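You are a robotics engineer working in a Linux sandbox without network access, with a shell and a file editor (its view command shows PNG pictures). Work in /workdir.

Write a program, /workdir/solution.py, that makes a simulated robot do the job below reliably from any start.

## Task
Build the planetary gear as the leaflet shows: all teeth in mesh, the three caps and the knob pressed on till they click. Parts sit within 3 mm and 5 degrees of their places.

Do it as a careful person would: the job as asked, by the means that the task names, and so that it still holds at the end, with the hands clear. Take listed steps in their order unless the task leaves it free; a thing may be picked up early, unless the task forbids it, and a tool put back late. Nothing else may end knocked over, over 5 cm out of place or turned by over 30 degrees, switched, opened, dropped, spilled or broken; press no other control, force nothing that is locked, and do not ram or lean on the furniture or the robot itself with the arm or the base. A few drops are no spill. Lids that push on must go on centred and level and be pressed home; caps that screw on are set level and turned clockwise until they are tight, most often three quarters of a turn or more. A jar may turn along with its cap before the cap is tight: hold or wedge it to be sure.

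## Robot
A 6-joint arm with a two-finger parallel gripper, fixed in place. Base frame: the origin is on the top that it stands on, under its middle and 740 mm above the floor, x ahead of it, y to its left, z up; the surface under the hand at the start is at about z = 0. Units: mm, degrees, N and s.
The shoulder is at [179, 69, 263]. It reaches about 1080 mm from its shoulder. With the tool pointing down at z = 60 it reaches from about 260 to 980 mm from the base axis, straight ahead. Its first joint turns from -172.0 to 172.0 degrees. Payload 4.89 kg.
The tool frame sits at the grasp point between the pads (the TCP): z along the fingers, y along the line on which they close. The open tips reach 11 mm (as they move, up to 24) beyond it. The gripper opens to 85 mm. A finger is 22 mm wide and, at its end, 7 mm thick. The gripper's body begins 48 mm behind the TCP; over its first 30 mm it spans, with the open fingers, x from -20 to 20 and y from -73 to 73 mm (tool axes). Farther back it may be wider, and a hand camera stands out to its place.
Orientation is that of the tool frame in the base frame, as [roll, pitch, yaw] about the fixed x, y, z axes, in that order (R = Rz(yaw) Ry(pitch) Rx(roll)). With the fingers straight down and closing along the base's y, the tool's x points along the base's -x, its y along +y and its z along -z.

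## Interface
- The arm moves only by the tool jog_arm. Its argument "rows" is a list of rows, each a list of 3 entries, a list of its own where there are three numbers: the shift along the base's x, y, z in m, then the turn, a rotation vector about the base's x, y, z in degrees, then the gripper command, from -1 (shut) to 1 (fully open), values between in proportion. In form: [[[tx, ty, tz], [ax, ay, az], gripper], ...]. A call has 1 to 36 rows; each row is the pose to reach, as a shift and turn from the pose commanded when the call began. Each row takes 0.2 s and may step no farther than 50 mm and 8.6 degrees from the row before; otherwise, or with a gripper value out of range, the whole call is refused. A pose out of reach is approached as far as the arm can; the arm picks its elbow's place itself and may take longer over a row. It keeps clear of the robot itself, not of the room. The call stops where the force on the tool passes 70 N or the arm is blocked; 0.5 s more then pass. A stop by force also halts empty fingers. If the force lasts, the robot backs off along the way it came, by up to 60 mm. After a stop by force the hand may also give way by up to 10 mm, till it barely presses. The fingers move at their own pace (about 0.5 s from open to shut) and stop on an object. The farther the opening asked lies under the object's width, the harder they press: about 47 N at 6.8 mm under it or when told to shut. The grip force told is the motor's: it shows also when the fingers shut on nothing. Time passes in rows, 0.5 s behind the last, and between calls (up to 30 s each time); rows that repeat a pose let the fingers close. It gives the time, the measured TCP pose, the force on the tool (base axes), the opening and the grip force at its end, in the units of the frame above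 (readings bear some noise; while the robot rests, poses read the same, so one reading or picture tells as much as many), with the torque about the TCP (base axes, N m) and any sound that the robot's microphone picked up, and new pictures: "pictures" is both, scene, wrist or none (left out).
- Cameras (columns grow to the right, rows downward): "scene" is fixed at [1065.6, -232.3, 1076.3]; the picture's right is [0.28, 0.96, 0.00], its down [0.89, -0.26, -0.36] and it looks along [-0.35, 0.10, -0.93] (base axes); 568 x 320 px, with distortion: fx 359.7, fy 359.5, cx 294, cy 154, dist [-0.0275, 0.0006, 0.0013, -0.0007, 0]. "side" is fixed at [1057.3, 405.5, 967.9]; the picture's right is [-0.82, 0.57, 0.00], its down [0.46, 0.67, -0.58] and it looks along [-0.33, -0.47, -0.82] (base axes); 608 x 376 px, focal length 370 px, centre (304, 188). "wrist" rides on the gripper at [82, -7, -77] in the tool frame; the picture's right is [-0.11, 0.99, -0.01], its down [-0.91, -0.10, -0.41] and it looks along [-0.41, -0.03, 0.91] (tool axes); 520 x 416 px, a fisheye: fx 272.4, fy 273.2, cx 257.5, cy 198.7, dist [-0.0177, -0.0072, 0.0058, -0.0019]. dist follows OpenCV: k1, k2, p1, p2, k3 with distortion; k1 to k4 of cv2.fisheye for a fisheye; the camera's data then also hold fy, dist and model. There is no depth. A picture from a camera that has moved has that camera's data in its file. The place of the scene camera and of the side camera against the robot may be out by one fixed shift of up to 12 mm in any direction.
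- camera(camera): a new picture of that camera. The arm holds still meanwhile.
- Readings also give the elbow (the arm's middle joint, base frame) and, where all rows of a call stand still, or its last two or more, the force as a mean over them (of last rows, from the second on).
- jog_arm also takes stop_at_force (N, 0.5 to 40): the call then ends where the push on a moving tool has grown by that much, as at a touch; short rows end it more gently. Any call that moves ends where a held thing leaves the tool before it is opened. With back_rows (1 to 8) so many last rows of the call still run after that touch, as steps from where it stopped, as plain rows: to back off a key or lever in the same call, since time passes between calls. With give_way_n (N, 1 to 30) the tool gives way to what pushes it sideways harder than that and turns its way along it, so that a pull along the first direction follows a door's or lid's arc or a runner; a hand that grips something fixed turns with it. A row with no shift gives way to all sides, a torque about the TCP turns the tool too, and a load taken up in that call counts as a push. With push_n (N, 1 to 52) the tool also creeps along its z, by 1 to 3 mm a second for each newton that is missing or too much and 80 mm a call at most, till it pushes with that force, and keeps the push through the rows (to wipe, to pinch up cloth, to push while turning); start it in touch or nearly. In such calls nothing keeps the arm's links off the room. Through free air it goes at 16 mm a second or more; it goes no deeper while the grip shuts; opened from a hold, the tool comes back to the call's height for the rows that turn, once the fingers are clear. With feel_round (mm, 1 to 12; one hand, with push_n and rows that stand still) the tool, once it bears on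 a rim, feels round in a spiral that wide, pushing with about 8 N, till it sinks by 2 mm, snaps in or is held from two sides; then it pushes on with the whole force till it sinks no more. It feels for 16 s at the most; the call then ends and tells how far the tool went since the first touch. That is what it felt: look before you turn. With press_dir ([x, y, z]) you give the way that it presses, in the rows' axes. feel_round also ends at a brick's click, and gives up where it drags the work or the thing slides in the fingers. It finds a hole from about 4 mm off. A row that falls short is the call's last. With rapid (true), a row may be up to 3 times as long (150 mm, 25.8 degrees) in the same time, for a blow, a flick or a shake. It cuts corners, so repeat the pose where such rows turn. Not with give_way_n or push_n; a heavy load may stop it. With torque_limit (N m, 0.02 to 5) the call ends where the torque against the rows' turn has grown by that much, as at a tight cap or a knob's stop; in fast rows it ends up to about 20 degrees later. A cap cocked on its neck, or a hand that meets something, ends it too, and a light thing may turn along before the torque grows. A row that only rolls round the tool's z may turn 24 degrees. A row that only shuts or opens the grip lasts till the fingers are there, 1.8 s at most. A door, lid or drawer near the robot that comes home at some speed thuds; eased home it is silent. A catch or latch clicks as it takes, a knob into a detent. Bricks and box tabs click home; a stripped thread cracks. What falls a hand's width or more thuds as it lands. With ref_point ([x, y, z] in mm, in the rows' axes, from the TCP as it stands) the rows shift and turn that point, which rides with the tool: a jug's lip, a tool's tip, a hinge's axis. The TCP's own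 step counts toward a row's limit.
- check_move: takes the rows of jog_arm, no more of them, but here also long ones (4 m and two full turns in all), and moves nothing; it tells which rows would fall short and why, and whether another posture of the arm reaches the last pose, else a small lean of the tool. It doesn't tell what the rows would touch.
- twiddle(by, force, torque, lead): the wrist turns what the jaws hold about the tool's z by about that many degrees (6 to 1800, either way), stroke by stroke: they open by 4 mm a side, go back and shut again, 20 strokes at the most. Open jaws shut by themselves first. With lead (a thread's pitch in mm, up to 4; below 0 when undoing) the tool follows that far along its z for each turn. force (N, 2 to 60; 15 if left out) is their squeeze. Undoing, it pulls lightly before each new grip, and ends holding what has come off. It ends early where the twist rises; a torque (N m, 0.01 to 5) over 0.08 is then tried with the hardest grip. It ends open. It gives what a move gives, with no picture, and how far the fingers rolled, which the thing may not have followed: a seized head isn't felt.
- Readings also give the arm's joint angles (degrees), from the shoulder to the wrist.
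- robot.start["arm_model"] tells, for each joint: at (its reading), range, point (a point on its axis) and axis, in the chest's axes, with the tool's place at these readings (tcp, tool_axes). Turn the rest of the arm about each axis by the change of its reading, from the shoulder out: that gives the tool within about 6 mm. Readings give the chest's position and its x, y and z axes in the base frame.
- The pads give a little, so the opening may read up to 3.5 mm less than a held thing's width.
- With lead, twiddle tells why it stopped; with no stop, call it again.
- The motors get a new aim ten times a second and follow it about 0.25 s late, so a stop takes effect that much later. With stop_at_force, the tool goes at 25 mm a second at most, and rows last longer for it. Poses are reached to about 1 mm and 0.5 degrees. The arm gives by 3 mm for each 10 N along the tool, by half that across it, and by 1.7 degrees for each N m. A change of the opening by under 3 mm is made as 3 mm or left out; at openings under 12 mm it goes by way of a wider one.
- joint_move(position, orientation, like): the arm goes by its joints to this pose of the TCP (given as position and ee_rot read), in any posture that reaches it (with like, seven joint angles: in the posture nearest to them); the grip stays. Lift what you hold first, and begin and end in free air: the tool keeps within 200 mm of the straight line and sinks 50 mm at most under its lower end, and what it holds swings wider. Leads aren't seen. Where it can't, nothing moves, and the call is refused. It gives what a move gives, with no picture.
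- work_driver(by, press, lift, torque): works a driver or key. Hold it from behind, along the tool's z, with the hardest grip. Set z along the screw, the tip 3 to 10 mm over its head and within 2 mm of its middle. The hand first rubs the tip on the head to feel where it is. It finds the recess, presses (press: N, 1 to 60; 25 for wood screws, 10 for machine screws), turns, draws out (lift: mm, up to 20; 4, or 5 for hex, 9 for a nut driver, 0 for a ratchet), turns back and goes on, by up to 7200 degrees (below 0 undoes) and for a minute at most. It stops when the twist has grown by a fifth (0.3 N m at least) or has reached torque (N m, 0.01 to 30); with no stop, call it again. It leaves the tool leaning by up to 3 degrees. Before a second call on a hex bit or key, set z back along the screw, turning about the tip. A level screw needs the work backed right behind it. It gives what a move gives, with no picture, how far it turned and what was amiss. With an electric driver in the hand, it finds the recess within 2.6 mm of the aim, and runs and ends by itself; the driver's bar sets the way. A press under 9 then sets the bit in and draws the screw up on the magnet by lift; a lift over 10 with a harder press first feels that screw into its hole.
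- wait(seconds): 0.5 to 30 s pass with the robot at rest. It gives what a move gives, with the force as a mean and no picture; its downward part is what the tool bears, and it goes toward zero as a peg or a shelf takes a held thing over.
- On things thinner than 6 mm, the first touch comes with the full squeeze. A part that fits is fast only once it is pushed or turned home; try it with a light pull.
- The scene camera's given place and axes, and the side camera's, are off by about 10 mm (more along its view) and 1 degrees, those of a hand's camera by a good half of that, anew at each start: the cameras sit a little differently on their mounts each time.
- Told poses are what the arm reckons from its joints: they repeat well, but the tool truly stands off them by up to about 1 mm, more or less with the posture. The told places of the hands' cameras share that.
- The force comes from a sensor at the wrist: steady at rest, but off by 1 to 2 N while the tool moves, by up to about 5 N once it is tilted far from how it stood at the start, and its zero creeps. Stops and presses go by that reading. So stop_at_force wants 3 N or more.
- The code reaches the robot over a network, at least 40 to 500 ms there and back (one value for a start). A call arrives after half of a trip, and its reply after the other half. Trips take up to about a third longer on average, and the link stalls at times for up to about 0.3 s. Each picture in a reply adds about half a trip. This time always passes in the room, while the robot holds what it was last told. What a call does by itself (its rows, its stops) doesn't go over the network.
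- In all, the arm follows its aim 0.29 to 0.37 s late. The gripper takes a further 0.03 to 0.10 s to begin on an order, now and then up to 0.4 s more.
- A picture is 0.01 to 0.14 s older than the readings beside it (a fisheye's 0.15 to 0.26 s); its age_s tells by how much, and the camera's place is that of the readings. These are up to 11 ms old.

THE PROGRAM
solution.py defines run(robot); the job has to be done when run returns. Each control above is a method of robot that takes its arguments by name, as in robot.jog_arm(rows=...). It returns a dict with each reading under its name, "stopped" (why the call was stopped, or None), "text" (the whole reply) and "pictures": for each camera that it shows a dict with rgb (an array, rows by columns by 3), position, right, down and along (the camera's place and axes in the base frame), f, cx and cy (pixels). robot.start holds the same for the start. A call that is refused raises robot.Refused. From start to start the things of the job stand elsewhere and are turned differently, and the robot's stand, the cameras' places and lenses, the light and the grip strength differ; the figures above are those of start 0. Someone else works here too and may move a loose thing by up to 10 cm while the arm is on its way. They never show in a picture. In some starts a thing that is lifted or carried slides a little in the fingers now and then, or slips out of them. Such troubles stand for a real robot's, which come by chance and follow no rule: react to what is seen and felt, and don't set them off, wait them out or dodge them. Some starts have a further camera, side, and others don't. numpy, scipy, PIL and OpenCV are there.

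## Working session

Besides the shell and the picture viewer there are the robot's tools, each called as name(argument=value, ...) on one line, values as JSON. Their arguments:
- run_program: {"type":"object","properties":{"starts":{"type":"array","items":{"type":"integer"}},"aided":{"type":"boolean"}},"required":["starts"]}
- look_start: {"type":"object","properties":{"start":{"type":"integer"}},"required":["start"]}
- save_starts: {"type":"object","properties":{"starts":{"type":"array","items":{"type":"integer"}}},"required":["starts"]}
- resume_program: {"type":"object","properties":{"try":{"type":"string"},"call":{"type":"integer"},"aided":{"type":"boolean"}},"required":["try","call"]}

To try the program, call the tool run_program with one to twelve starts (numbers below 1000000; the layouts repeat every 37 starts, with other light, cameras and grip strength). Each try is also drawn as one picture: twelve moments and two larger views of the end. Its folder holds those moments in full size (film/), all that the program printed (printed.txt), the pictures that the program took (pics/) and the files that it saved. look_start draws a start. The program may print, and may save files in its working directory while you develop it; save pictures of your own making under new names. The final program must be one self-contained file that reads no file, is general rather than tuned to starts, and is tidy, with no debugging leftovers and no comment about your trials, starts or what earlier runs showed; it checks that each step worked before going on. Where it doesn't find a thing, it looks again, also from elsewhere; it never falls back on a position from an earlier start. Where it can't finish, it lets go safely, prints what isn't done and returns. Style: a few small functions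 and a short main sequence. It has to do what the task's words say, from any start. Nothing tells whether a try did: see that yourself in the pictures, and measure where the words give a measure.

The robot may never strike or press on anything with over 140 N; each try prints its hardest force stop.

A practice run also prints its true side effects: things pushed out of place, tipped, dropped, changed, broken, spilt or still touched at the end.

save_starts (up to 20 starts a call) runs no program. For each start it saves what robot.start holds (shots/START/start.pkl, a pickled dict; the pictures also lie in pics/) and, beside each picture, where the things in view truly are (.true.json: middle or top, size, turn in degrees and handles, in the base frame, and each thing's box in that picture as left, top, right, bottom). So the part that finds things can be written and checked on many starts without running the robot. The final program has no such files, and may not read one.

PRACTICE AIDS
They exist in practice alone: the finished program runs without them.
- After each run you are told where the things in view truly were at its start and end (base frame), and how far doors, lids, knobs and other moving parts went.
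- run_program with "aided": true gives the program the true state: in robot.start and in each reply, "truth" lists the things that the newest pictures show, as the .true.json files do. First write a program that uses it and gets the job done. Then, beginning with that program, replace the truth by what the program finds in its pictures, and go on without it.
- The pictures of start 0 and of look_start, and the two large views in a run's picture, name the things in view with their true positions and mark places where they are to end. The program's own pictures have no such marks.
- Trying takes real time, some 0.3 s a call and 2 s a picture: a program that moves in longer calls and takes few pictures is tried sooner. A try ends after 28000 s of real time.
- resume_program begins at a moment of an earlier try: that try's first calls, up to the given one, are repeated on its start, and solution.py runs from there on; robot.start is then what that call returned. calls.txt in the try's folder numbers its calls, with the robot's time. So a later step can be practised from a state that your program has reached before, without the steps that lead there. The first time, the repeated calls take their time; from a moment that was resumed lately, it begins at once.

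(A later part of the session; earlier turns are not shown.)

```bash
cd /workdir && ls && wc -l src/*.py && cat src/e_survey.py
```

```text
bak
build.sh
dev.py
e1.py
e2.py
e3.py
e4.py
e5.py
e6.py
ed.py
elb.py
elb2.py
elb3.py
elb4.py
elb5.py
ex
final_026.py
final_030.py
l0.txt
l1.txt
leaf1.py
leaf2.py
leaf3.png
leaf3.py
leafgap.py
leaflets_026.png
leafmove.py
leafset.pkl
leafset.py
lint.py
m135.png
mont.py
o0.txt
o1.txt
o2.txt
pics
press.py
runs
shots
solution.py
src
start0
summ.py
t1.py
t10.py
t11.py
t12.py
t13.py
t14.py
t15.py
t16.py
t17.py
t18.py
t19.py
t2.py
t20.py
t21.py
t22.py
t23.py
t24.py
t25.py
t26.py
t27.py
t28.py
t29.py
t3.py
t30.py
t31.py
t32.py
t33.py
t34.py
t35.py
t4.py
t5.py
t6.py
t7.py
t8.py
t9.py
tab.py
tr.py
v
  100 src/a_geometry.py
   97 src/b_shapes.py
  190 src/c_vision.py
  144 src/d_kinematics.py
   72 src/e_survey.py
  128 src/f_spot.py
  138 src/g_arm.py
  227 src/h_bench.py
  363 src/i_work.py
 1459 total
# ---------------------------------------------------------------- finding things roughly

LEAFLET_SLOPE, LEAFLET_LENGTH, LEAFLET_DEPTH = 60, 0.73, 0.47   # lengths as parts of its width
# Its print as blots: place across and up, half width and height, darkness.
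LEAFLET_PRINT = [(0.36, 0.49, .10, .05, .8), (0.12, 0.46, .09, .06, .55), (-0.12, 0.46, .09, .055, .5),
                 (-0.36, 0.45, .09, .05, .4), (0.36, 0.08, .12, .07, .4), (0.12, 0.07, .12, .07, .45),
                 (-0.12, 0.17, .09, .05, .8), (-0.36, 0.16, .10, .09, .8), (0.18, 0.69, .33, .022, .5)]


def peaks(score, width):
    """Row and column of each local maximum, the highest first."""
    rows, columns = np.nonzero((score == cv2.dilate(score, np.ones((width, width)))) & (score > 0))
    return sorted(zip(rows, columns), key=lambda at: -score[at])


def plate_guesses(views):
    """Places of dark grey, plain patches of the plate's size on lighter ground, best first."""
    ground, cell = grid(SHOULDER[:2], 1100, 10), 10
    total = np.zeros(ground.shape[:2], np.float32)
    for view in views:
        rgb, shown = view.colours(at_height(ground, 0))
        light = np.log(rgb.mean(2) + 5)
        tint = cv2.blur(np.log((rgb.max(2) + 5) / (rgb.min(2) + 5)), (11, 11))
        inner = cv2.blur(light, (11, 11))
        spread = np.sqrt(np.abs(cv2.blur(light ** 2, (11, 11)) - inner ** 2))
        around = [np.roll(cv2.blur(light, (3, 3)), np.round(polar(160 / cell, a)).astype(int), (0, 1))
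                  for a in range(0, 360, 30)]
        score = np.minimum(np.sort(around, 0)[2] - inner, 0.5) - spread - np.maximum(tint - 0.3, 0)
        total += cv2.dilate(np.maximum(score, 0) * cv2.erode(shown.astype(np.float32), np.ones((11, 11))),
                            np.ones((3, 3)))
    distance = norm(ground - SHOULDER[:2], axis=-1)
    total = cv2.GaussianBlur(total * ((distance > 300) & (distance < 950)), (0, 0), 2)
    return [ground[at] for at in peaks(total, 21)[:3]]


def match_plate(view, guess):
    """How well a plate near the guess agrees with the picture, its pose and the kit's scale."""
    fits = []
    for scale in (0.92, 0.96, 1.0, 1.04, 1.08):
        shape = kit_shapes(scale)["plate"]
        pose = search([view], shape, turns_of(shape, frame((*guess, 7)), 6), 60, 2.5)
        pose = refine([view], shape, pose, (10, 10, 15, 0, 0, 5), (5, 3, 2))
        fits.append((view.agreement(shape, pose) - abs(pose[2, 3] - 7) / 300, pose, scale))
    return max(fits, key=lambda fit: fit[0])


def leaflet_guesses(plate):
    """Leaflets all round the plate, each as x and y of its foot, the way it leans, and its width."""
    return [(*(plate[:2, 3] + polar(away, way) + polar(aside, way + 90)), way, 420)
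            for way, away, aside in product(range(0, 360, 9), range(110, 330, 20), range(-150, 151, 25))]


def match_leaflet(views, guesses, level):
    """Improves the likeliest guesses until the leaflet's print fits the pictures."""
    across, up = np.meshgrid(np.linspace(-.49, .49, 40), np.linspace(.01, LEAFLET_LENGTH - .01, 30))
    ink = sum(dark / (1 + (((across - a) / w) ** 2 + ((up - u) / h) ** 2) ** 3) for a, u, w, h, dark in LEAFLET_PRINT)
    face = apply(frame(turn=(0, -LEAFLET_SLOPE, 0)), at_height(np.stack([up, across], -1), 0))

    def mismatch(leaflet, views=views):
        x, y, way, width = leaflet
        total = 0
        for view in views:
            rgb, shown = view.colours(apply(frame((x, y, level), (0, 0, way)), face * width))
            if shown.mean() > 0.2:
                light = rgb.mean(2)[shown]
                total += np.cov(light, ink[shown])[0, 1] / (light.std() + 1) / ink[shown].std() * shown.mean()
        return total

    likeliest = sorted(guesses, key=lambda leaflet: mismatch(leaflet, views[:1]))[:8]
    return by_cost(descend(mismatch, guess, (12, 12, 4, 20)) for guess in likeliest)[0]
```

```bash
cd /workdir && cat src/g_arm.py src/h_bench.py
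```

```text
# ---------------------------------------------------------------- moving the arm

OPEN = 85.0
STIFFNESS = 2.7   # N for each mm by which the arm is held up
Option = namedtuple("Option", "cost tool gap")


class Arm:
    """Moves the tool through poses and keeps the latest readings."""

    def __init__(self, robot):
        self.robot, self.room, self.mount_error = robot, Room(), np.eye(4)
        self.held, self.load = np.eye(4), np.zeros((0, 4))   # a held part's pose and balls in the tool frame
        self.opening, self.clicked, self.misses = OPEN, False, []
        self.read(robot.start)
        self.aim = self.pose

    def read(self, reply):
        self.reply, self.gap, self.stopped = reply, reply["finger_gap"], reply["stopped"]
        self.force = np.array(reply.get("mean force", reply["force"]))
        self.clicked |= any(sound in str(reply.get("heard")) for sound in ("snap", "click"))
        self.pose = frame(reply["position"], Rotation.from_euler("xyz", reply["ee_rot"], True).as_rotvec(True))

    def rows(self, poses):
        rows, last = [], np.zeros(3)
        for pose in poses:
            shift, turn = np.split(step_between(self.aim, pose), 2)
            last = min((turn, turn - 360 * unit(turn)), key=lambda way: norm(way - last))
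            rows.append([(shift / 1000).tolist(), last.tolist(), float(2 * self.opening / OPEN - 1)])
        return rows

    def follow(self, poses, **options):
        """Runs through the poses; tells whether nothing stopped the arm."""
        size = 36 if options else 20
        for first in range(0, len(poses), size):
            part = poses[first:first + size]
            self.read(self.robot.jog_arm(rows=self.rows(part), **options))
            lag = step_between(part[-1], self.pose)
            self.aim = self.pose if self.stopped or norm(lag) > 2 else nudged(part[-1], lag / 2)
            if self.stopped:
                return False
        return True

    def line(self, goal, stride=25, **options):
        step = step_between(self.aim, goal)
        count = int(max(norm(step[:3]) / stride, norm(step[3:]) / 7)) + 1
        return self.follow([nudged(self.aim, step * k / count) for k in range(1, count + 1)], **options)

    def settle(self, goal):
        """Goes to a pose close by, as exactly as the joints' friction allows."""
        for _ in range(4):
            self.line(goal)
            if norm(step_between(self.pose, goal)[:2]) < 0.25:
                break

    def rise(self, height):
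        return self.line(from_posture(lifted(self.aim, self.aim[2, 3] + height)), 15)

    def grip(self, opening):
        self.opening = np.clip(opening, 0, OPEN)
        self.follow([self.aim] * 3)

    def holding(self):
        return self.gap > self.opening + 3 and self.reply["grip_force"] > 5

    def push(self, depth):
        """Lowers the aim by so much more; the arm's give turns that into force."""
        self.follow([raised(self.aim, -depth)])

    def relax(self):
        """Takes back the aim until the tool hardly presses."""
        if self.force[2] > 6:
            self.push(-self.force[2] / STIFFNESS)
        self.aim = self.pose

    def hand(self):
        return np.vstack([hand_balls(self.gap), self.load])

    def can_reach(self, goal, hover):
        path = self.room.route(self.pose, raised(goal, hover), self.hand())
        if path is None: log("  no route", to_posture(goal)) #D
        return path and "would fall short" not in self.robot.check_move(rows=self.rows([*path[::-4][::-1], goal]))

    def easiest(self, options, hover, failure):
        """The best option that the arm can come down to from so far above."""
        barred, roll = list(self.misses), to_posture(self.pose)[5]

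        def effort(cost, tool, gap):
            return cost + self.room.awkwardness(tool, hand_balls(gap)) + abs(to_posture(tool)[5] - roll) / 40

        for option in by_cost((effort(*option), option) for option in options):
            if len(barred) < 40 and all(norm(step_between(option.tool, other)) > 12 for other in barred):
                if self.can_reach(option.tool, hover):
                    if hover: log("  chosen", round(option.cost), round(effort(*option)), round(option.gap), to_posture(option.tool), len(barred)) #D
                    return option
                barred.append(option.tool)
        raise Trouble(failure)

    @contextmanager
    def trying(self, tool):
        """A pose with which something goes wrong stays among the misses and is not chosen again."""
        self.misses.append(tool)
        yield
        self.misses.pop()

    def travel(self, goal):
        """Goes to a pose round or over whatever is in between."""
        path = self.room.route(self.aim, goal, self.hand())
        if path is None or not self.follow(path) or norm(step_between(self.pose, goal)) > 6:
            lost = len(self.load) and not self.holding()
            raise Trouble("the part slipped out of the fingers" if lost else "the arm found no clear way")

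    def view(self):
        self.follow([self.aim] * 3, pictures="wrist")
        return View(self.reply["pictures"]["wrist"], self.pose, self.gap, self.mount_error)

    def view_from(self, tool):
        self.travel(tool)
        self.opening = OPEN
        return self.view()

    def room_views(self):
        return [View(self.robot.camera(camera=name)["pictures"][name])
                for name in self.robot.start["pictures"] if name != "wrist"]

    def look_at(self, point, depth, ahead, way=None, slant=0):
        """Takes a picture with the point so far beyond the TCP and so far to the camera's side of it.

        As far as the room allows, the camera looks along the way given and the hand leans by the slant.
        """
        options = []
        for yaw, lean, extra in product(range(0, 360, 15), (0, -10, 10, -20, 20, -32, 32), (0, 70)):
            tool = frame(point, (0, 0, yaw)) @ frame(turn=(0, lean, 0)) @ DOWN @ frame((-ahead, 0, -depth - extra))
            off = 0 if way is None else abs(wrapped(yaw - way))
            options.append(Option(off / 5 + abs(lean - slant) / 2 + extra / 6, tool, OPEN))
        return self.view_from(self.easiest(options, 0, "the camera cannot get to a place that it has to see").tool)


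# ---------------------------------------------------------------- what is where on the bench

# The edge agreement from which a part counts as recognised in a close view.
SURE = {"ring": 0.25, "planet": 0.25, "sun": 0.23, "carrier": 0.4, "cap": 0.5, "knob": 0.33}


class Bench:
    """The plate, the kit's shapes, the parts that lie about and those that are fitted."""

    def __init__(self, arm):
        self.arm, self.loose, self.fitted, self.level = arm, [], {}, -5
        self.mishaps = set()   # the kinds of which a part may have fallen
        self.missed_at = np.zeros(3)   # where a part last failed to show
        self.without_caps, self.cap_places = None, []   # a view of the gears, and where caps came or went since
        arm.rise(360 - arm.pose[2, 3])
        views = self.find_plate()
        leaflet = match_leaflet(views, leaflet_guesses(self.plate), self.level)
        self.fence_leaflet(leaflet, margin=18)
        self.measure_plate(views[-1])
        self.fence_plate()
        close = arm.look_at(apply(self.leaflet, (65, 0, 110)), 290, -10, yaw_of(self.leaflet))
        self.fence_leaflet(match_leaflet([close], [leaflet], self.level), margin=5)
        self.note(views[-1])
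        for side in (-330, 330):
            self.scan(self.beside_plate(0, side))

    def find_plate(self):
        arm = self.arm
        for way in (0, -60, 60, -30):
            views = arm.room_views() + [arm.view()]
            for guess in plate_guesses(views):
                with suppress(Trouble):
                    view = arm.look_at((*guess, 0), 360, -10)
                    match, self.plate, self.scale = match_plate(view, guess)
                    log("plate guess", guess, match, ps(self.plate)) #D
                    if match > 0.4:
                        return views + [view]
            arm.look_at((*polar(600, way), 0), 420, -10)
        raise Trouble("the base plate is not in sight")

    def fence_leaflet(self, leaflet, margin):
        x, y, way, width = leaflet
        self.leaflet = frame((x, y, self.level), (0, 0, way))
        log("leaflet", ps(self.leaflet), width, len(SHOTS) - 1) #D
        half, depth = width / 2 + 2 + margin, LEAFLET_DEPTH * width
        self.arm.room.fixtures.update(
            face=block(self.leaflet @ frame(turn=(0, -LEAFLET_SLOPE, 0)), (0, -half, -3 * margin),
                       (LEAFLET_LENGTH * width + margin, half, margin)),
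            back=block(self.leaflet, (0.3 * width, -half, 0), (depth + margin, half, 0.5 * width)),
            rail=block(self.leaflet, (depth - 10, -2000, -50), (2000, 2000, 90)))

    def measure_plate(self, first):
        """Views the plate from several sides, which also shows how the camera sits on the hand."""
        arm, facing = self.arm, yaw_of(self.arm.pose) + 180
        arm.room.fixtures["bench"] = floor(85)
        views = [first] + [arm.look_at(self.plate[:3, 3], 150, 20, facing + turn, slant)
                           for turn, slant in ((0, 0), (0, 20), (90, -20), (180, 20), (180, -10))]
        for _ in range(2):
            self.plate, self.scale, arm.mount_error = calibrate(views, self.plate, self.scale)
        self.shapes, self.level = kit_shapes(self.scale), self.plate[2, 3] - 11.5 * self.scale
        self.plate = max(alike(self.shapes["plate"], self.plate),
                         key=lambda pose: agreement(views, self.shapes["axles"], pose))
        log("plate", ps(self.plate), self.scale, step_between(frame(), arm.mount_error), np.array([v.agreement(self.shapes["plate"], self.plate) for v in views])) #D
        if agreement(views, self.shapes["axles"], self.plate) < 0.2:
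            raise Trouble("the base plate could not be measured")

    def fence_plate(self):
        body, lugs = np.multiply([(95, 95, 0), (117, 11.5, -5.5)], self.scale)
        fixtures = self.arm.room.fixtures
        fixtures.update(bench=floor(self.level - 0.5), pin=post(self.plate, 4, 27 * self.scale),
                        plate=block(self.plate, (*-body[:2], -20), body),
                        lugs=block(self.plate, (*-lugs[:2], -20), lugs))
        fixtures.update({angle: post(self.place(angle, 0), 5, 47.5 * self.scale) for angle in AXLE_ANGLES})

    def place(self, axle, height):
        """The pose at a height on one of the axles, or on the middle pin."""
        spot = (0, 0) if axle is None else polar(AXLE_RADIUS, axle)
        return self.plate @ frame(at_height(spot, height) * self.scale)

    def beside_plate(self, back, side):
        """The spot so far from the plate towards the leaflet and along it."""
        return self.plate[:2, 3] + self.leaflet[:2, :2] @ (back, side)

    def scan(self, spot):
        with suppress(Trouble):
            self.note(self.arm.look_at((*spot, self.level), 300, -10))

    def in_sight(self, view, spot):
        """Whether the view shows this spot of the bench and what is round it."""
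        point, eye = at_height(spot, self.level + 12), view.pose[:3, 3]
        screens = [self.arm.room.fixtures[name] for name in ("stand", "column", "face", "back", "rail")]
        return (norm(spot - self.plate[:2, 3]) < 680 and norm(spot - eye[:2]) < 1.15 * eye[2]
                and view.colours(point + at_height(disc(22), 0)[None])[1].all()
                and distances(screens, at_height(np.linspace(point, eye, 40), 0)).min() > 0)

    def is_built_in(self, kind, spot):
        """Whether a blot is explained by the dark plate, its white lugs or a part that is fitted."""
        x, y = np.abs(apply(inv(self.plate), (*spot, 0))[:2]) / self.scale
        return (kind == "cap" and max(x, y) < 97
                or kind == "carrier" and kind not in self.mishaps and np.hypot(x, y - 106) < 16
                or any(step.kind == kind and norm(pose[:2, 3] - spot) < 20 for step, pose in self.fitted.items()))

    def note(self, view):
        """Brings the list of loose parts up to date with what the view shows."""
        fresh = []
        for kind, spot, strength in blots(view, self.level, self.scale):
            if not self.is_built_in(kind, spot) and self.in_sight(view, spot):
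                pose, match = fit_upright(view, self.shapes[kind], frame((*spot, self.level)), 14)
                pose = pose if match > 0.6 * SURE[kind] else frame((*spot, self.level))
                fresh.append(Sighting(kind, pose, strength + min(match / SURE[kind], 1) / 2))
        unseen = [part for part in self.loose if not self.in_sight(view, part.pose[:2, 3])]
        self.loose = []
        for part in sorted(fresh, key=lambda part: 0.2 * (part.kind == "cap") - part.match) + unseen:
            if all(norm(part.pose[:2, 3] - other.pose[:2, 3]) > max(14, 0.5 * self.shapes[other.kind].radius + 8)
                   for other in self.loose):
                self.loose.append(part)
        self.fence_loose()
        log("  loose", view.n, " ".join(f"{p.kind}({p.pose[0,3]:.0f},{p.pose[1,3]:.0f}){p.match:.1f}" for p in self.loose if p.match > 0.9)) #D

    def posts(self, kind, pose):
        """The part as obstacles."""
        return [block(pose @ turn, *sizes) for turn, *sizes in self.shapes[kind].lumps]

    def fence_loose(self, without=None):
        self.loose = [part for part in self.loose if part is not without]
        self.arm.room.loose = [each for part in self.loose if part.match > LIKELY
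                               for each in self.posts(part.kind, part.pose)]

    def record(self, step, pose, view):
        self.fitted[step] = pose
        self.arm.room.fixtures.update({(step, k): each for k, each in enumerate(self.posts(step.kind, pose))})
        self.cap_places.append(pose)
        if step.kind == "carrier":
            self.without_caps, self.cap_places = view, []

    def can_rest(self, kind, pose):
        """Whether a part in this pose would touch something without being sunk in anything."""
        rims, fixtures = self.shapes[kind].some_rims, list(self.arm.room.fixtures.values())
        outer, inner = (distances(fixtures, moved_balls(pose, at_height(points, 0))).min()
                        for points in (rims, rims + 4.5 * unit(rims.mean(0) - rims)))
        return outer < 5 and inner > -2

    def examine(self, part):
        """Looks closely at a sighting; gives the part's pose and the views that show it."""
        kind = part.kind
        self.fence_loose(without=part)
        view = self.arm.look_at(part.pose[:3, 3], *((125, 40) if kind == "ring" else (105, 70)))
        self.note(view)
        near = [(norm(seen.pose[:2, 3] - part.pose[:2, 3]), seen) for seen in self.loose if seen.kind == kind]
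        for seen in by_cost(pair for pair in near if pair[0] < 35):
            plain = view.agreement(self.shapes[kind], seen.pose) > SURE[kind] + 0.1 * (kind == "cap")
            log("  examine", view.n, ps(seen.pose), round(view.agreement(self.shapes[kind], seen.pose), 2)) #D
            pose, views = seen.pose, [view]
            if kind in self.mishaps or not plain:
                pose, views = self.look_round(kind, apply(pose, (0, 0, 12)), view, 0.5 * SURE[kind])
            self.fence_loose(without=seen)
            self.cap_places.append(pose)
            return self.right_way_up(kind, pose, view), views
        raise Trouble(f"there is no {kind} here")

    def look_round(self, kind, point, first, least):
        """Finds a part that the first view shows at the point, any way up, by views from all sides."""
        shape, facing, can_rest = self.shapes[kind], yaw_of(self.arm.pose) + 180, partial(self.can_rest, kind)
        views = [first] + [self.arm.look_at(point, 80 + shape.radius, 10, facing + turn, -10) for turn in (0, 120, 240)]
        if kind == "cap":
            poses = rolled_poses(views, shape, point, self.level + np.multiply((0, 11.5, 25, 48), self.scale))
        else:
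            poses = outlined_poses(views, kind, shape, at_height(point[:2], self.level))
        poses = sorted(poses, key=can_rest, reverse=True)[:10]
        pose = likeliest(views, shape, poses + level_poses(views, shape, poses[0]), can_rest)
        log("  any way", views[-1].n, ps(pose), round(agreement(views, shape, pose), 2), truth(self.arm, kind, pose)); REC.append(("any", kind, [v.n for v in views], (point[:2], point[2]), pose, list(self.arm.room.fixtures.values()))) #D
        if agreement(views, shape, pose) < least or not can_rest(pose):
            raise Trouble(f"there is no {kind} here")
        return pose, views

    def right_way_up(self, kind, pose, above):
        """Settles which end is the top where the outline cannot tell; a cap has a hole under it."""
        flipped = pose @ frame((0, 0, self.shapes[kind].height), (180, 0, 0))
        if kind in ("ring", "carrier", "cap") and tilt_of(pose) > 90:
            pose, flipped = flipped, pose
        if kind != "cap":
            return pose
        ends = [(above, flipped)]
        if tilt_of(pose) < 12:
            pose = frame((*(pose + flipped)[:2, 3] / 2, pose[2, 3]))
        elif tilt_of(pose) > 45:
            ends = [(self.arm.look_at(end[:3, 3], 60, 0, bearing(end[:, 2]), -32), end) for end in (flipped, pose)]
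        plain = [view.light(end, 1) / view.light(end, 5.5) for view, end in ends] + [0.7]
        log("  ends", [v.n for v, _ in ends], np.array(plain)); REC.append(("ends", [(v.n, e) for v, e in ends])) #D
        return pose if plain[0] > plain[1] else flipped

    def cap_among_gears(self):
        """Finds a cap on the plate, which is about as dark, by what has changed there."""
        view = self.arm.view_from(self.without_caps.tool)
        eye, ground = view.pose[:3, 3], apply(self.plate, at_height(grid(0, 95 * self.scale, 1), 12))
        (old, was_shown), (new, shown) = self.without_caps.colours(ground), view.colours(ground)
        for pose, up in product(self.cap_places, (2, 8, 14)):
            shown &= norm(np.cross(unit(ground - eye), apply(pose, (0, 0, up)) - eye), axis=-1) > 10
        change = band_mean(dark_changes(old, new, shown), shown & was_shown, 0, 8)
        spot = ground.reshape(-1, 3)[change.argmax()]
        log("  change", self.without_caps.n, view.n, spot, change.max(), truth(self.arm, "cap", frame(spot))) #D
        if change.max() < 0.06:
            raise Trouble("nothing has fallen on the plate")
        pose, views = self.look_round("cap", spot, view, 0.16)
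        return self.right_way_up("cap", pose, self.arm.look_at(pose[:3, 3], 105, 70)), views

    def find(self, kind):
        """The pose of a loose part of this kind and close views of it; searches the bench if need be."""
        if kind == "cap" and kind in self.mishaps and len(self.arm.misses) < 3:
            with suppress(Trouble):
                return self.cap_among_gears()
        places = [(0, 0), (0, -330), (0, 330), *product((-130, 90), (-450, -170, 170, 450))]
        empty = []
        while places:
            least = LIKELY - 0.08 * max(9 - len(places), 0)
            parts = by_cost((norm(part.pose[:2, 3] - self.plate[:2, 3]) - 2000 * min(part.match, 1.1), part)
                            for part in self.loose if part.kind == kind and part.match > least
                            and all(norm(part.pose[:2, 3] - spot) > 20 for spot in empty))
            if parts and len(empty) < 15:
                empty.append(parts[0].pose[:2, 3])
                with suppress(Trouble):
                    return self.examine(parts[0])
            else:
                self.scan(self.beside_plate(*places.pop(0)))
        raise Trouble(f"no {kind} is in sight")
```

```bash
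cd /workdir && cat src/i_work.py
```

```text
# ---------------------------------------------------------------- taking and fitting a part

# A step's part sits at a height on an axle or in the middle, and goes on from so far above.
Step = namedtuple("Step", "kind axle height entry")
STEPS = [Step("ring", None, 0, 48), *(Step("planet", axle, 0, 48) for axle in AXLE_ANGLES),
         Step("sun", None, 0, 27), Step("carrier", None, 27, 41),
         *(Step("cap", axle, 37, 11) for axle in AXLE_ANGLES), Step("knob", None, 58, 11)]

PRESSED = ("cap", "knob")

# How wide a part is where it is taken, how far out and up that is, and the hand's ways round.
Grip = namedtuple("Grip", "width out up ways")
GRIPS = {"ring": Grip(18, 68.8, 11.5, (90, -90)), "planet": Grip(20, 0, 21.5, (0,)),
         "sun": Grip(14, 0, 35, (0, 15)), "carrier": Grip(18, 33, 7.5, (0, 180)),
         "cap": Grip(16, 0, 8.5, (0,)), "knob": Grip(45.5, 0, 15, (0,))}
LEANS = range(-56, 57, 8)
SPARE = 6   # how much wider than a part the fingers open


def is_toppled(kind, pose):
    return tilt_of(pose) > 30 and not GRIPS[kind].out


def pinches(width, asides, heights):
    """Ways to close the fingers along y on something at the origin: leaning, a little aside or higher."""
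    for lean, aside, higher in product(LEANS, asides, heights):
        sine = np.sin(np.radians(lean))
        tips = frame((aside - 9 * sine, 0, higher + 11 * abs(sine) - 6), (0, lean, 0)) @ DOWN
        yield Option(4 * abs(aside) + 12 * higher, tips @ frame((0, 0, -tip_reach(width))), width + SPARE)


def usual_grasps(bench, step, pose):
    """Grasps at the part's best place; those that suit its seat as well are the cheapest."""
    shape, (*sizes, ways) = bench.shapes[step.kind], GRIPS[step.kind]
    width, out, up = np.multiply(sizes, bench.scale)
    seats = alike(shape, bench.place(step.axle, step.height))
    for way, (cost, pinch, gap) in product(ways, pinches(width, (0, -6, 6), (0, 4.5))):
        grasp = frame((out, 0, up), (0, 0, way)) @ pinch
        at_seat = [bench.arm.room.awkwardness(seat @ grasp, hand_balls(gap)) for seat in seats[::len(seats) // 20 + 1]]
        cost += min(250, *at_seat) + tilt_of(grasp @ DOWN) / 2 + 8 * (way == 180)
        yield from (Option(cost, start @ grasp, gap) for start in alike(shape, pose))


def closing_lines(shape):
    """Lines on which a round part can be gripped: cost, width, frame, and the places that the pads meet."""
    end = min(shape.lumps[0][3], shape.lumps[-1][3])
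    for turn in (90, -90):
        yield 360, shape.height, frame((0, 0, shape.height / 2), (turn, 0, 0)), at_height(disc(end), 0)
    for (_, low, high, radius), turn in product(shape.lumps, range(0, 360, 15)):
        for middle in np.linspace(low, high, int(high[2] - low[2]) // 9 + 2)[1:-1]:
            yield 300, 2 * radius, frame(middle, (0, 0, turn)), np.linspace(low, high, 9)


def other_grasps(shape, pose):
    """Grasps that get a good bite on a fallen part; those from its top's side are the cheapest."""
    pose = pose @ spin(bearing(pose[2]))
    for base, width, line, touched in closing_lines(shape):
        across, middle = (pose @ line)[:3, 1], (pose @ line)[:3, 3]
        slope = np.degrees(np.arcsin(np.clip(across[2], -1, 1)))
        level = frame(middle, (0, 0, bearing(across) - 90)) @ frame(turn=(slope, 0, 0))
        for cost, pinch, gap in pinches(width, range(-8, 9, 4), (0, 3, 6)) if abs(slope) < 40 else ():
            held = inv(level @ pinch) @ pose
            x, _, z = apply(held, touched).T
            if np.minimum(11 - abs(x), tip_reach(width) - z).max() > 3:
                yield Option(base + cost + abs(slope) + 1.5 * tilt_of(DOWN @ held), level @ pinch, gap)


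def touch(arm, point, moves=()):
    """Sets the shut fingertips down on a point, turned so that these moves can follow."""
    tools = [frame(point + (0, 0, tip_reach(0) + 1), (0, 0, yaw)) @ DOWN for yaw in range(0, 360, 15)]
    options = [Option(sum(arm.room.awkwardness(move @ tool, hand_balls(0)) for move in moves), tool, 0)
               for tool in tools]
    tool = arm.easiest(options, 22, "the fingertips cannot get at the part").tool
    arm.grip(0)
    arm.travel(raised(tool, 22))
    arm.line(raised(tool, -4), 2.6, stop_at_force=5)


def draw_clear(bench, pose):
    """Drags a cap by its top to the middle of the gap between two planets, and turns it across that gap."""
    arm, shape = bench.arm, bench.shapes["cap"]
    top = at_height(apply(pose, (0, 0, shape.height / 2))[:2], apply(pose, shape.some_rims)[:, 2].max())
    goal = min((bench.plate @ spin(axle + 60) @ frame((45 * bench.scale, 0, 0)) for axle in AXLE_ANGLES),
               key=lambda gap: norm(gap[:3, 3] - top))
    shift, across = (goal[:3, 3] - top) * (1, 1, 0), np.cross(pose[:3, 2], (0, 0, 1))
    rolled, twist = across * (shift @ across), wrapped(yaw_of(goal) - bearing(across), 180) * norm(across)
    moves = [goal @ spin(turn) @ inv(goal) @ frame(shift + rolled) for turn in np.linspace(0, twist, 5)]
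    touch(arm, top - rolled / 2, moves)
    log("  draw", shift, rolled, round(twist), arm.force, arm.stopped and 1) #D
    arm.push(1.5)
    start = arm.aim
    if arm.line(moves[0] @ start, 3, stop_at_force=12):
        arm.line(moves[-1] @ start)
    log("  drawn", arm.force, arm.stopped and 1) #D
    arm.rise(40)
    arm.misses.clear()


def plan_grasp(bench, step, pose, lift):
    """The tool's pose in the part's frame for the easiest grasp that allows this lift, and the part's width there."""
    arm, kind = bench.arm, step.kind
    options = [] if is_toppled(kind, pose) else list(usual_grasps(bench, step, pose))
    if not options or kind in bench.mishaps and not GRIPS[kind].out:
        options += other_grasps(bench.shapes[kind], pose)
    among_gears = kind == "cap" and norm(pose[:2, 3] - bench.plate[:2, 3]) < 63 * bench.scale
    try:
        best = arm.easiest([] if among_gears and arm.misses else options, lift + 5, f"the {kind} was hemmed in")
    except Trouble:
        if among_gears:
            draw_clear(bench, pose)
        raise
    return inv(pose) @ best.tool, best.gap - SPARE


def last_look(bench, kind, pose, views):
    """The part's exact pose, seen from just above it; one that doesn't show there is looked for once more."""
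    shape, close = bench.shapes[kind], bench.arm.view()
    pose = refine([*views, close], shape, pose, (5, 5, 0.3, 0, 0, 5 * (not is_toppled(kind, pose))))
    log("  part", kind, views[0].n, close.n, ps(pose), round(agreement(views, shape, pose), 2), round(close.agreement(shape, pose), 2), truth(bench.arm, kind, pose)); REC.append(("table", kind, views[0].n, close.n, pose)) #D
    match = close.agreement(shape, refine([close], shape, pose, (2, 2, 0, 0, 0, 0), (5, 3, 2)))
    log("  still", round(match, 2)) #D
    if match < 0.4 * min(agreement(views, shape, pose), 0.5) and norm(pose[:3, 3] - bench.missed_at) > 5:
        bench.missed_at = pose[:3, 3]
        raise Trouble(f"the {kind} seems to have moved")
    return pose


def take(bench, step):
    """Picks up the step's part."""
    arm, kind, shape = bench.arm, step.kind, bench.shapes[step.kind]
    pose, views = bench.find(kind)
    arm.room.loose += bench.posts(kind, pose)
    lift = 25 if norm(pose[:2, 3] - bench.plate[:2, 3]) > 50 + shape.radius else 60
    grasp, width = plan_grasp(bench, step, pose, lift)
    arm.opening = min(width + 24, OPEN)
    lowest = moved_balls(pose @ grasp, hand_balls(width))[:, 2].min()
    with arm.trying(pose @ grasp):
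        arm.travel(raised(pose @ grasp, apply(pose, shape.some_rims)[:, 2].max() - lowest + 16))
    pose = last_look(bench, kind, pose, views)
    bench.fence_loose()
    with arm.trying(pose @ grasp):
        close_on(arm, pose @ grasp, width)
    arm.held = inv(arm.pose) @ pose
    arm.held[1, 3] = inv(grasp)[1, 3]
    arm.load = moved_balls(arm.held, at_height(shape.some_rims, 2))
    arm.rise(lift)
    if is_toppled(kind, pose):
        raise Trouble(f"the {kind} has to be stood upright first")
    check_hold(bench, kind, arm.view())


def close_on(arm, tool, width):
    """Goes down to a grasp and closes the fingers."""
    arm.opening = width + SPARE
    arm.line(raised(tool, arm.aim[2, 3] - tool[2, 3]))
    if not arm.line(tool, 5, stop_at_force=8):
        if arm.pose[2, 3] > tool[2, 3] + 4:
            raise Trouble("the fingers met something beside the part")
        arm.push(-1.5)
    arm.grip(width - 9)
    log("  gripped", arm.gap, round(width, 1), arm.reply["grip_force"]) #D
    if not -3.5 < arm.gap - width < 2.5:
        arm.grip(width + SPARE)
        raise Trouble("the fingers did not get hold of the part")


def check_hold(bench, kind, view):
    """Sees how the part sits in the fingers now; a round one finds its seat by feel."""
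    arm, shape, pose = bench.arm, bench.shapes[kind], bench.arm.pose @ bench.arm.held
    if not arm.holding():
        raise Trouble("the part slipped out of the fingers")
    if kind in PRESSED:
        return
    droop = 3 * bool(GRIPS[kind].out)
    poses = [pose] if droop else turns_of(shape, pose @ spin(-shape.period / 2), 0.8)
    pose = search([view], shape, [raised(pose, -slide) for pose in poses for slide in (0, 3, 6, 9)], 4, 0.5)
    pose = refine([view], shape, pose, (3, 3, 3, droop, droop, 3), (6, 4, 3, 2, 2))
    log("  hold", view.n, step_between(arm.held, inv(arm.pose) @ pose), round(view.agreement(shape, pose), 2), arm.gap, arm.reply["grip_force"], truth(arm, kind, pose)); REC.append(("held", kind, view.n, arm.held, inv(arm.pose) @ pose)) #D
    if view.agreement(shape, pose) < 0.6 * SURE[kind]:
        raise Trouble(f"the {kind} has shifted in the fingers")
    arm.held = inv(arm.pose) @ pose


def meshing_seat(bench, step, view):
    """The step's seat, turned so that its teeth fall between those of the gears already there."""
    seat = bench.place(step.axle, step.height)
    mate = {"planet": "ring", "sun": "planet"}.get(step.kind)
    phases = []
    for other, pose in bench.fitted.items():
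        if other.kind == mate:
            pose, match = fit_upright(view, bench.shapes[mate], pose, 1)
            line = yaw_of(seat) + (other.axle if step.axle is None else step.axle)
            rolled = yaw_of(pose) - line if mate == "ring" else line + 180 - yaw_of(pose)
            phases.append(polar(match ** 2, (line - yaw_of(seat)) * TEETH[step.kind] + 180 + rolled * TEETH[mate]))
            log("  mate", ps(pose), round(match, 2), round(bearing(phases[-1]))) #D
    return seat @ spin(bearing(sum(phases)) / TEETH[step.kind]) if phases else seat


def carry(bench, step):
    """Brings the part over its seat, turned to fit; gives the seat."""
    arm, shape = bench.arm, bench.shapes[step.kind]
    hover = step.entry * bench.scale + 8
    options = [Option(0, raised(seat @ inv(arm.held), 1.5), arm.gap + 6)
               for seat in alike(shape, bench.place(step.axle, step.height))]
    tool = arm.easiest(options, hover, f"the {step.kind} has to be taken another way for its seat").tool
    arm.travel(raised(tool, hover - 1.5))
    view = arm.view()
    check_hold(bench, step.kind, view)
    seat = min(alike(shape, meshing_seat(bench, step, view)),
               key=lambda pose: norm(step_between(arm.pose @ arm.held, pose)[3:]))
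    log("  plate seen", step_between(bench.plate, refine([view], bench.shapes["plate"], bench.plate, (2, 2, 2, 0, 0, 0)))[:3], to_posture(arm.pose)) #D
    arm.settle(raised(seat @ inv(arm.held), hover - 5))
    return seat


def twist_into_mesh(arm, period):
    """Turns the held gear to and fro by half a tooth, pressing lightly, until it sinks."""
    start = raised(arm.pose @ arm.held, -2)
    for turn in period / 2 * np.sin(np.linspace(0, 2 * np.pi, 17)[1:]):
        arm.follow([start @ spin(turn) @ inv(arm.held)])
        if (arm.pose @ arm.held)[2, 3] < start[2, 3] + 0.8:
            break


def lower(bench, step, seat):
    """Lets the part down on its seat, feeling for the way in where it catches."""
    arm = bench.arm

    def left():
        return (arm.pose @ arm.held)[2, 3] - seat[2, 3]

    def is_down():
        log("  down", step_between(seat, arm.pose @ arm.held), arm.force, arm.gap, arm.clicked, (arm.stopped or "")[:60]) #D
        return arm.clicked or left() < (6 if step.kind in PRESSED else 2.5)

    arm.line(raised(seat @ inv(arm.held), -3), 2.6, stop_at_force=5)
    for attempt in range(4):
        if attempt == 2 and not is_down():
            check_hold(bench, step.kind, arm.view())
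        if is_down():
            return
        if step.kind in ("planet", "sun") and left() < 16 and attempt % 2 == 0:
            twist_into_mesh(arm, bench.shapes[step.kind].period)
        else:
            arm.follow([arm.aim] * 2, push_n=12, feel_round=4, press_dir=[0, 0, -1])
            log("  felt", {k: v for k, v in arm.reply.items() if k not in STD}, arm.stopped, arm.force, step_between(seat, arm.pose @ arm.held)) #D
            arm.relax()
        arm.line(raised(arm.aim, -left() - 3), 2.6, stop_at_force=5)
    if not is_down():
        raise Trouble(f"the {step.kind} does not go down on its seat")


def let_go(arm, height):
    arm.relax()
    arm.grip(arm.gap + 8)
    arm.load = arm.load[:0]
    arm.rise(height)


def press_home(bench, step):
    """Presses on the part with the shut fingertips, harder and harder, until it clicks."""
    arm = bench.arm
    touch(arm, apply(bench.place(step.axle, step.height), (0, 0, bench.shapes[step.kind].height)))
    for _ in range(8):
        log("  press", arm.pose[:3, 3], arm.force, arm.clicked) #D
        if arm.clicked or arm.force[2] > 54:
            break
        arm.push(3)
    arm.relax()
    arm.rise(25)
    if not arm.clicked:
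        raise Trouble(f"the {step.kind} did not click")


def seated_pose(bench, step, view):
    """The pose of the step's part if the view shows it in its place; a cap hides the carrier's white."""
    seat, shape = bench.place(step.axle, step.height), bench.shapes[step.kind]
    pose, match = fit_upright(view, shape, seat, 1)
    log("  seated", view.n, step_between(seat, pose)[:3], round(match, 2), truth(bench.arm, step.kind, seat)); REC.append(("seated", step.kind, view.n, seat, pose)) #D
    there = match > 0.65 * SURE[step.kind]
    if step.kind == "cap":
        white = view.light(bench.place(None, step.height) @ frame((*polar(25 * bench.scale, step.axle), 0)), 3)
        there = max(view.light(seat, 5.5), view.light(raised(seat, shape.height), 5)) < 0.68 * white
        log("  darkness", view.light(seat, 5.5) / white, view.light(raised(seat, shape.height), 5) / white) #D
    if not there or norm(step_between(seat, pose)[:3]) > 2.5:
        raise Trouble(f"the {step.kind} is not on its seat")
    return pose


def resting_grasps(bench):
    """Ways to set the load down on the freest spots beside the plate; the more upright, the cheaper."""
    arm = bench.arm
    spots = np.array([bench.beside_plate(*place) for place in product((-60, 0, 60), range(-330, 331, 30))])
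    room = distances([*arm.room.fixtures.values(), *arm.room.loose][1:], at_height(at_height(spots, 0), 0)).min(0)
    size = norm(arm.load[:, :3] - arm.load[:, :3].mean(0), axis=1).max()
    crowding = np.maximum(size + 55 - room, 0) + np.abs(norm(spots, axis=1) - 620) / 15
    for spot, yaw, lean in product(by_cost(zip(crowding, spots))[:6], range(0, 360, 30), LEANS):
        turn = spin(yaw) @ frame(turn=(0, lean, 0)) @ DOWN
        balls, load = moved_balls(turn, arm.hand()), moved_balls(turn, arm.load)
        foot = (*load[:, :2].mean(0), (balls[:, 2] - balls[:, 3]).min())
        cost = 3 * tilt_of(turn @ arm.held) + 35 * max(load[:, 2].min() - foot[2] - 3.5, 0)
        yield Option(cost, frame(at_height(spot, bench.level + 2) - foot) @ turn, arm.gap + 8)


def put_aside(bench):
    """Sets down what the hand still holds, as upright as it can, and lets go."""
    arm = bench.arm
    arm.relax()
    if len(arm.load) and arm.holding():
        arm.rise(60)
        with suppress(Trouble):
            arm.travel(raised(arm.easiest(resting_grasps(bench), 20, "there is no free spot").tool, 20))
        if arm.holding():
            drop = moved_balls(arm.pose, arm.load)[:, 2].min() - bench.level
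            arm.line(raised(arm.aim, -drop - 4), 3, stop_at_force=5)
            log("  aside", arm.stopped, arm.force, tilt_of(arm.pose @ arm.held)) #D
    let_go(arm, 70)


def put_on(bench, step):
    """Takes the step's part and sets it on its seat; where that goes wrong, frees the hand."""
    arm = bench.arm
    try:
        take(bench, step)
        lower(bench, step, carry(bench, step))
        let_go(arm, 50)
    except (Trouble, arm.robot.Refused) as trouble:
        print(f"Going on with the {step.kind}: {trouble}.")
        log("TROUBLE", trouble, arm.reply["t"], arm.reply.get("heard")) #D
        put_aside(bench)
        bench.scan(arm.pose[:2, 3])


def fit(bench, step):
    """Does one step of the leaflet and checks it; begins it anew until it has worked."""
    arm = bench.arm
    arm.clicked, arm.misses = False, []
    for _ in range(16):
        log("STEP", step, arm.reply["t"]) #D
        put_on(bench, step)
        view = arm.look_at(bench.place(step.axle, step.height)[:3, 3], 100, 30)
        with suppress(Trouble):
            pose = seated_pose(bench, step, view)
            if step.kind in PRESSED and not arm.clicked:
                press_home(bench, step)
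            return bench.record(step, pose, view)
        bench.mishaps.add(step.kind)
        bench.note(view)
    raise Trouble(f"the {step.kind} could not be fitted")


def run(robot):
    arm, todo = Arm(robot), list(STEPS)
    try:
        bench = Bench(arm)
        KEEP["bench"] = bench #D
        while todo:
            fit(bench, todo[0])
            todo.pop(0)
        print("The planetary gear is built.")
    except (Trouble, robot.Refused) as trouble:
        print(f"Stopped: {trouble}. Not fitted: {', '.join(step.kind for step in todo)}.")
    arm.rise(60)
```

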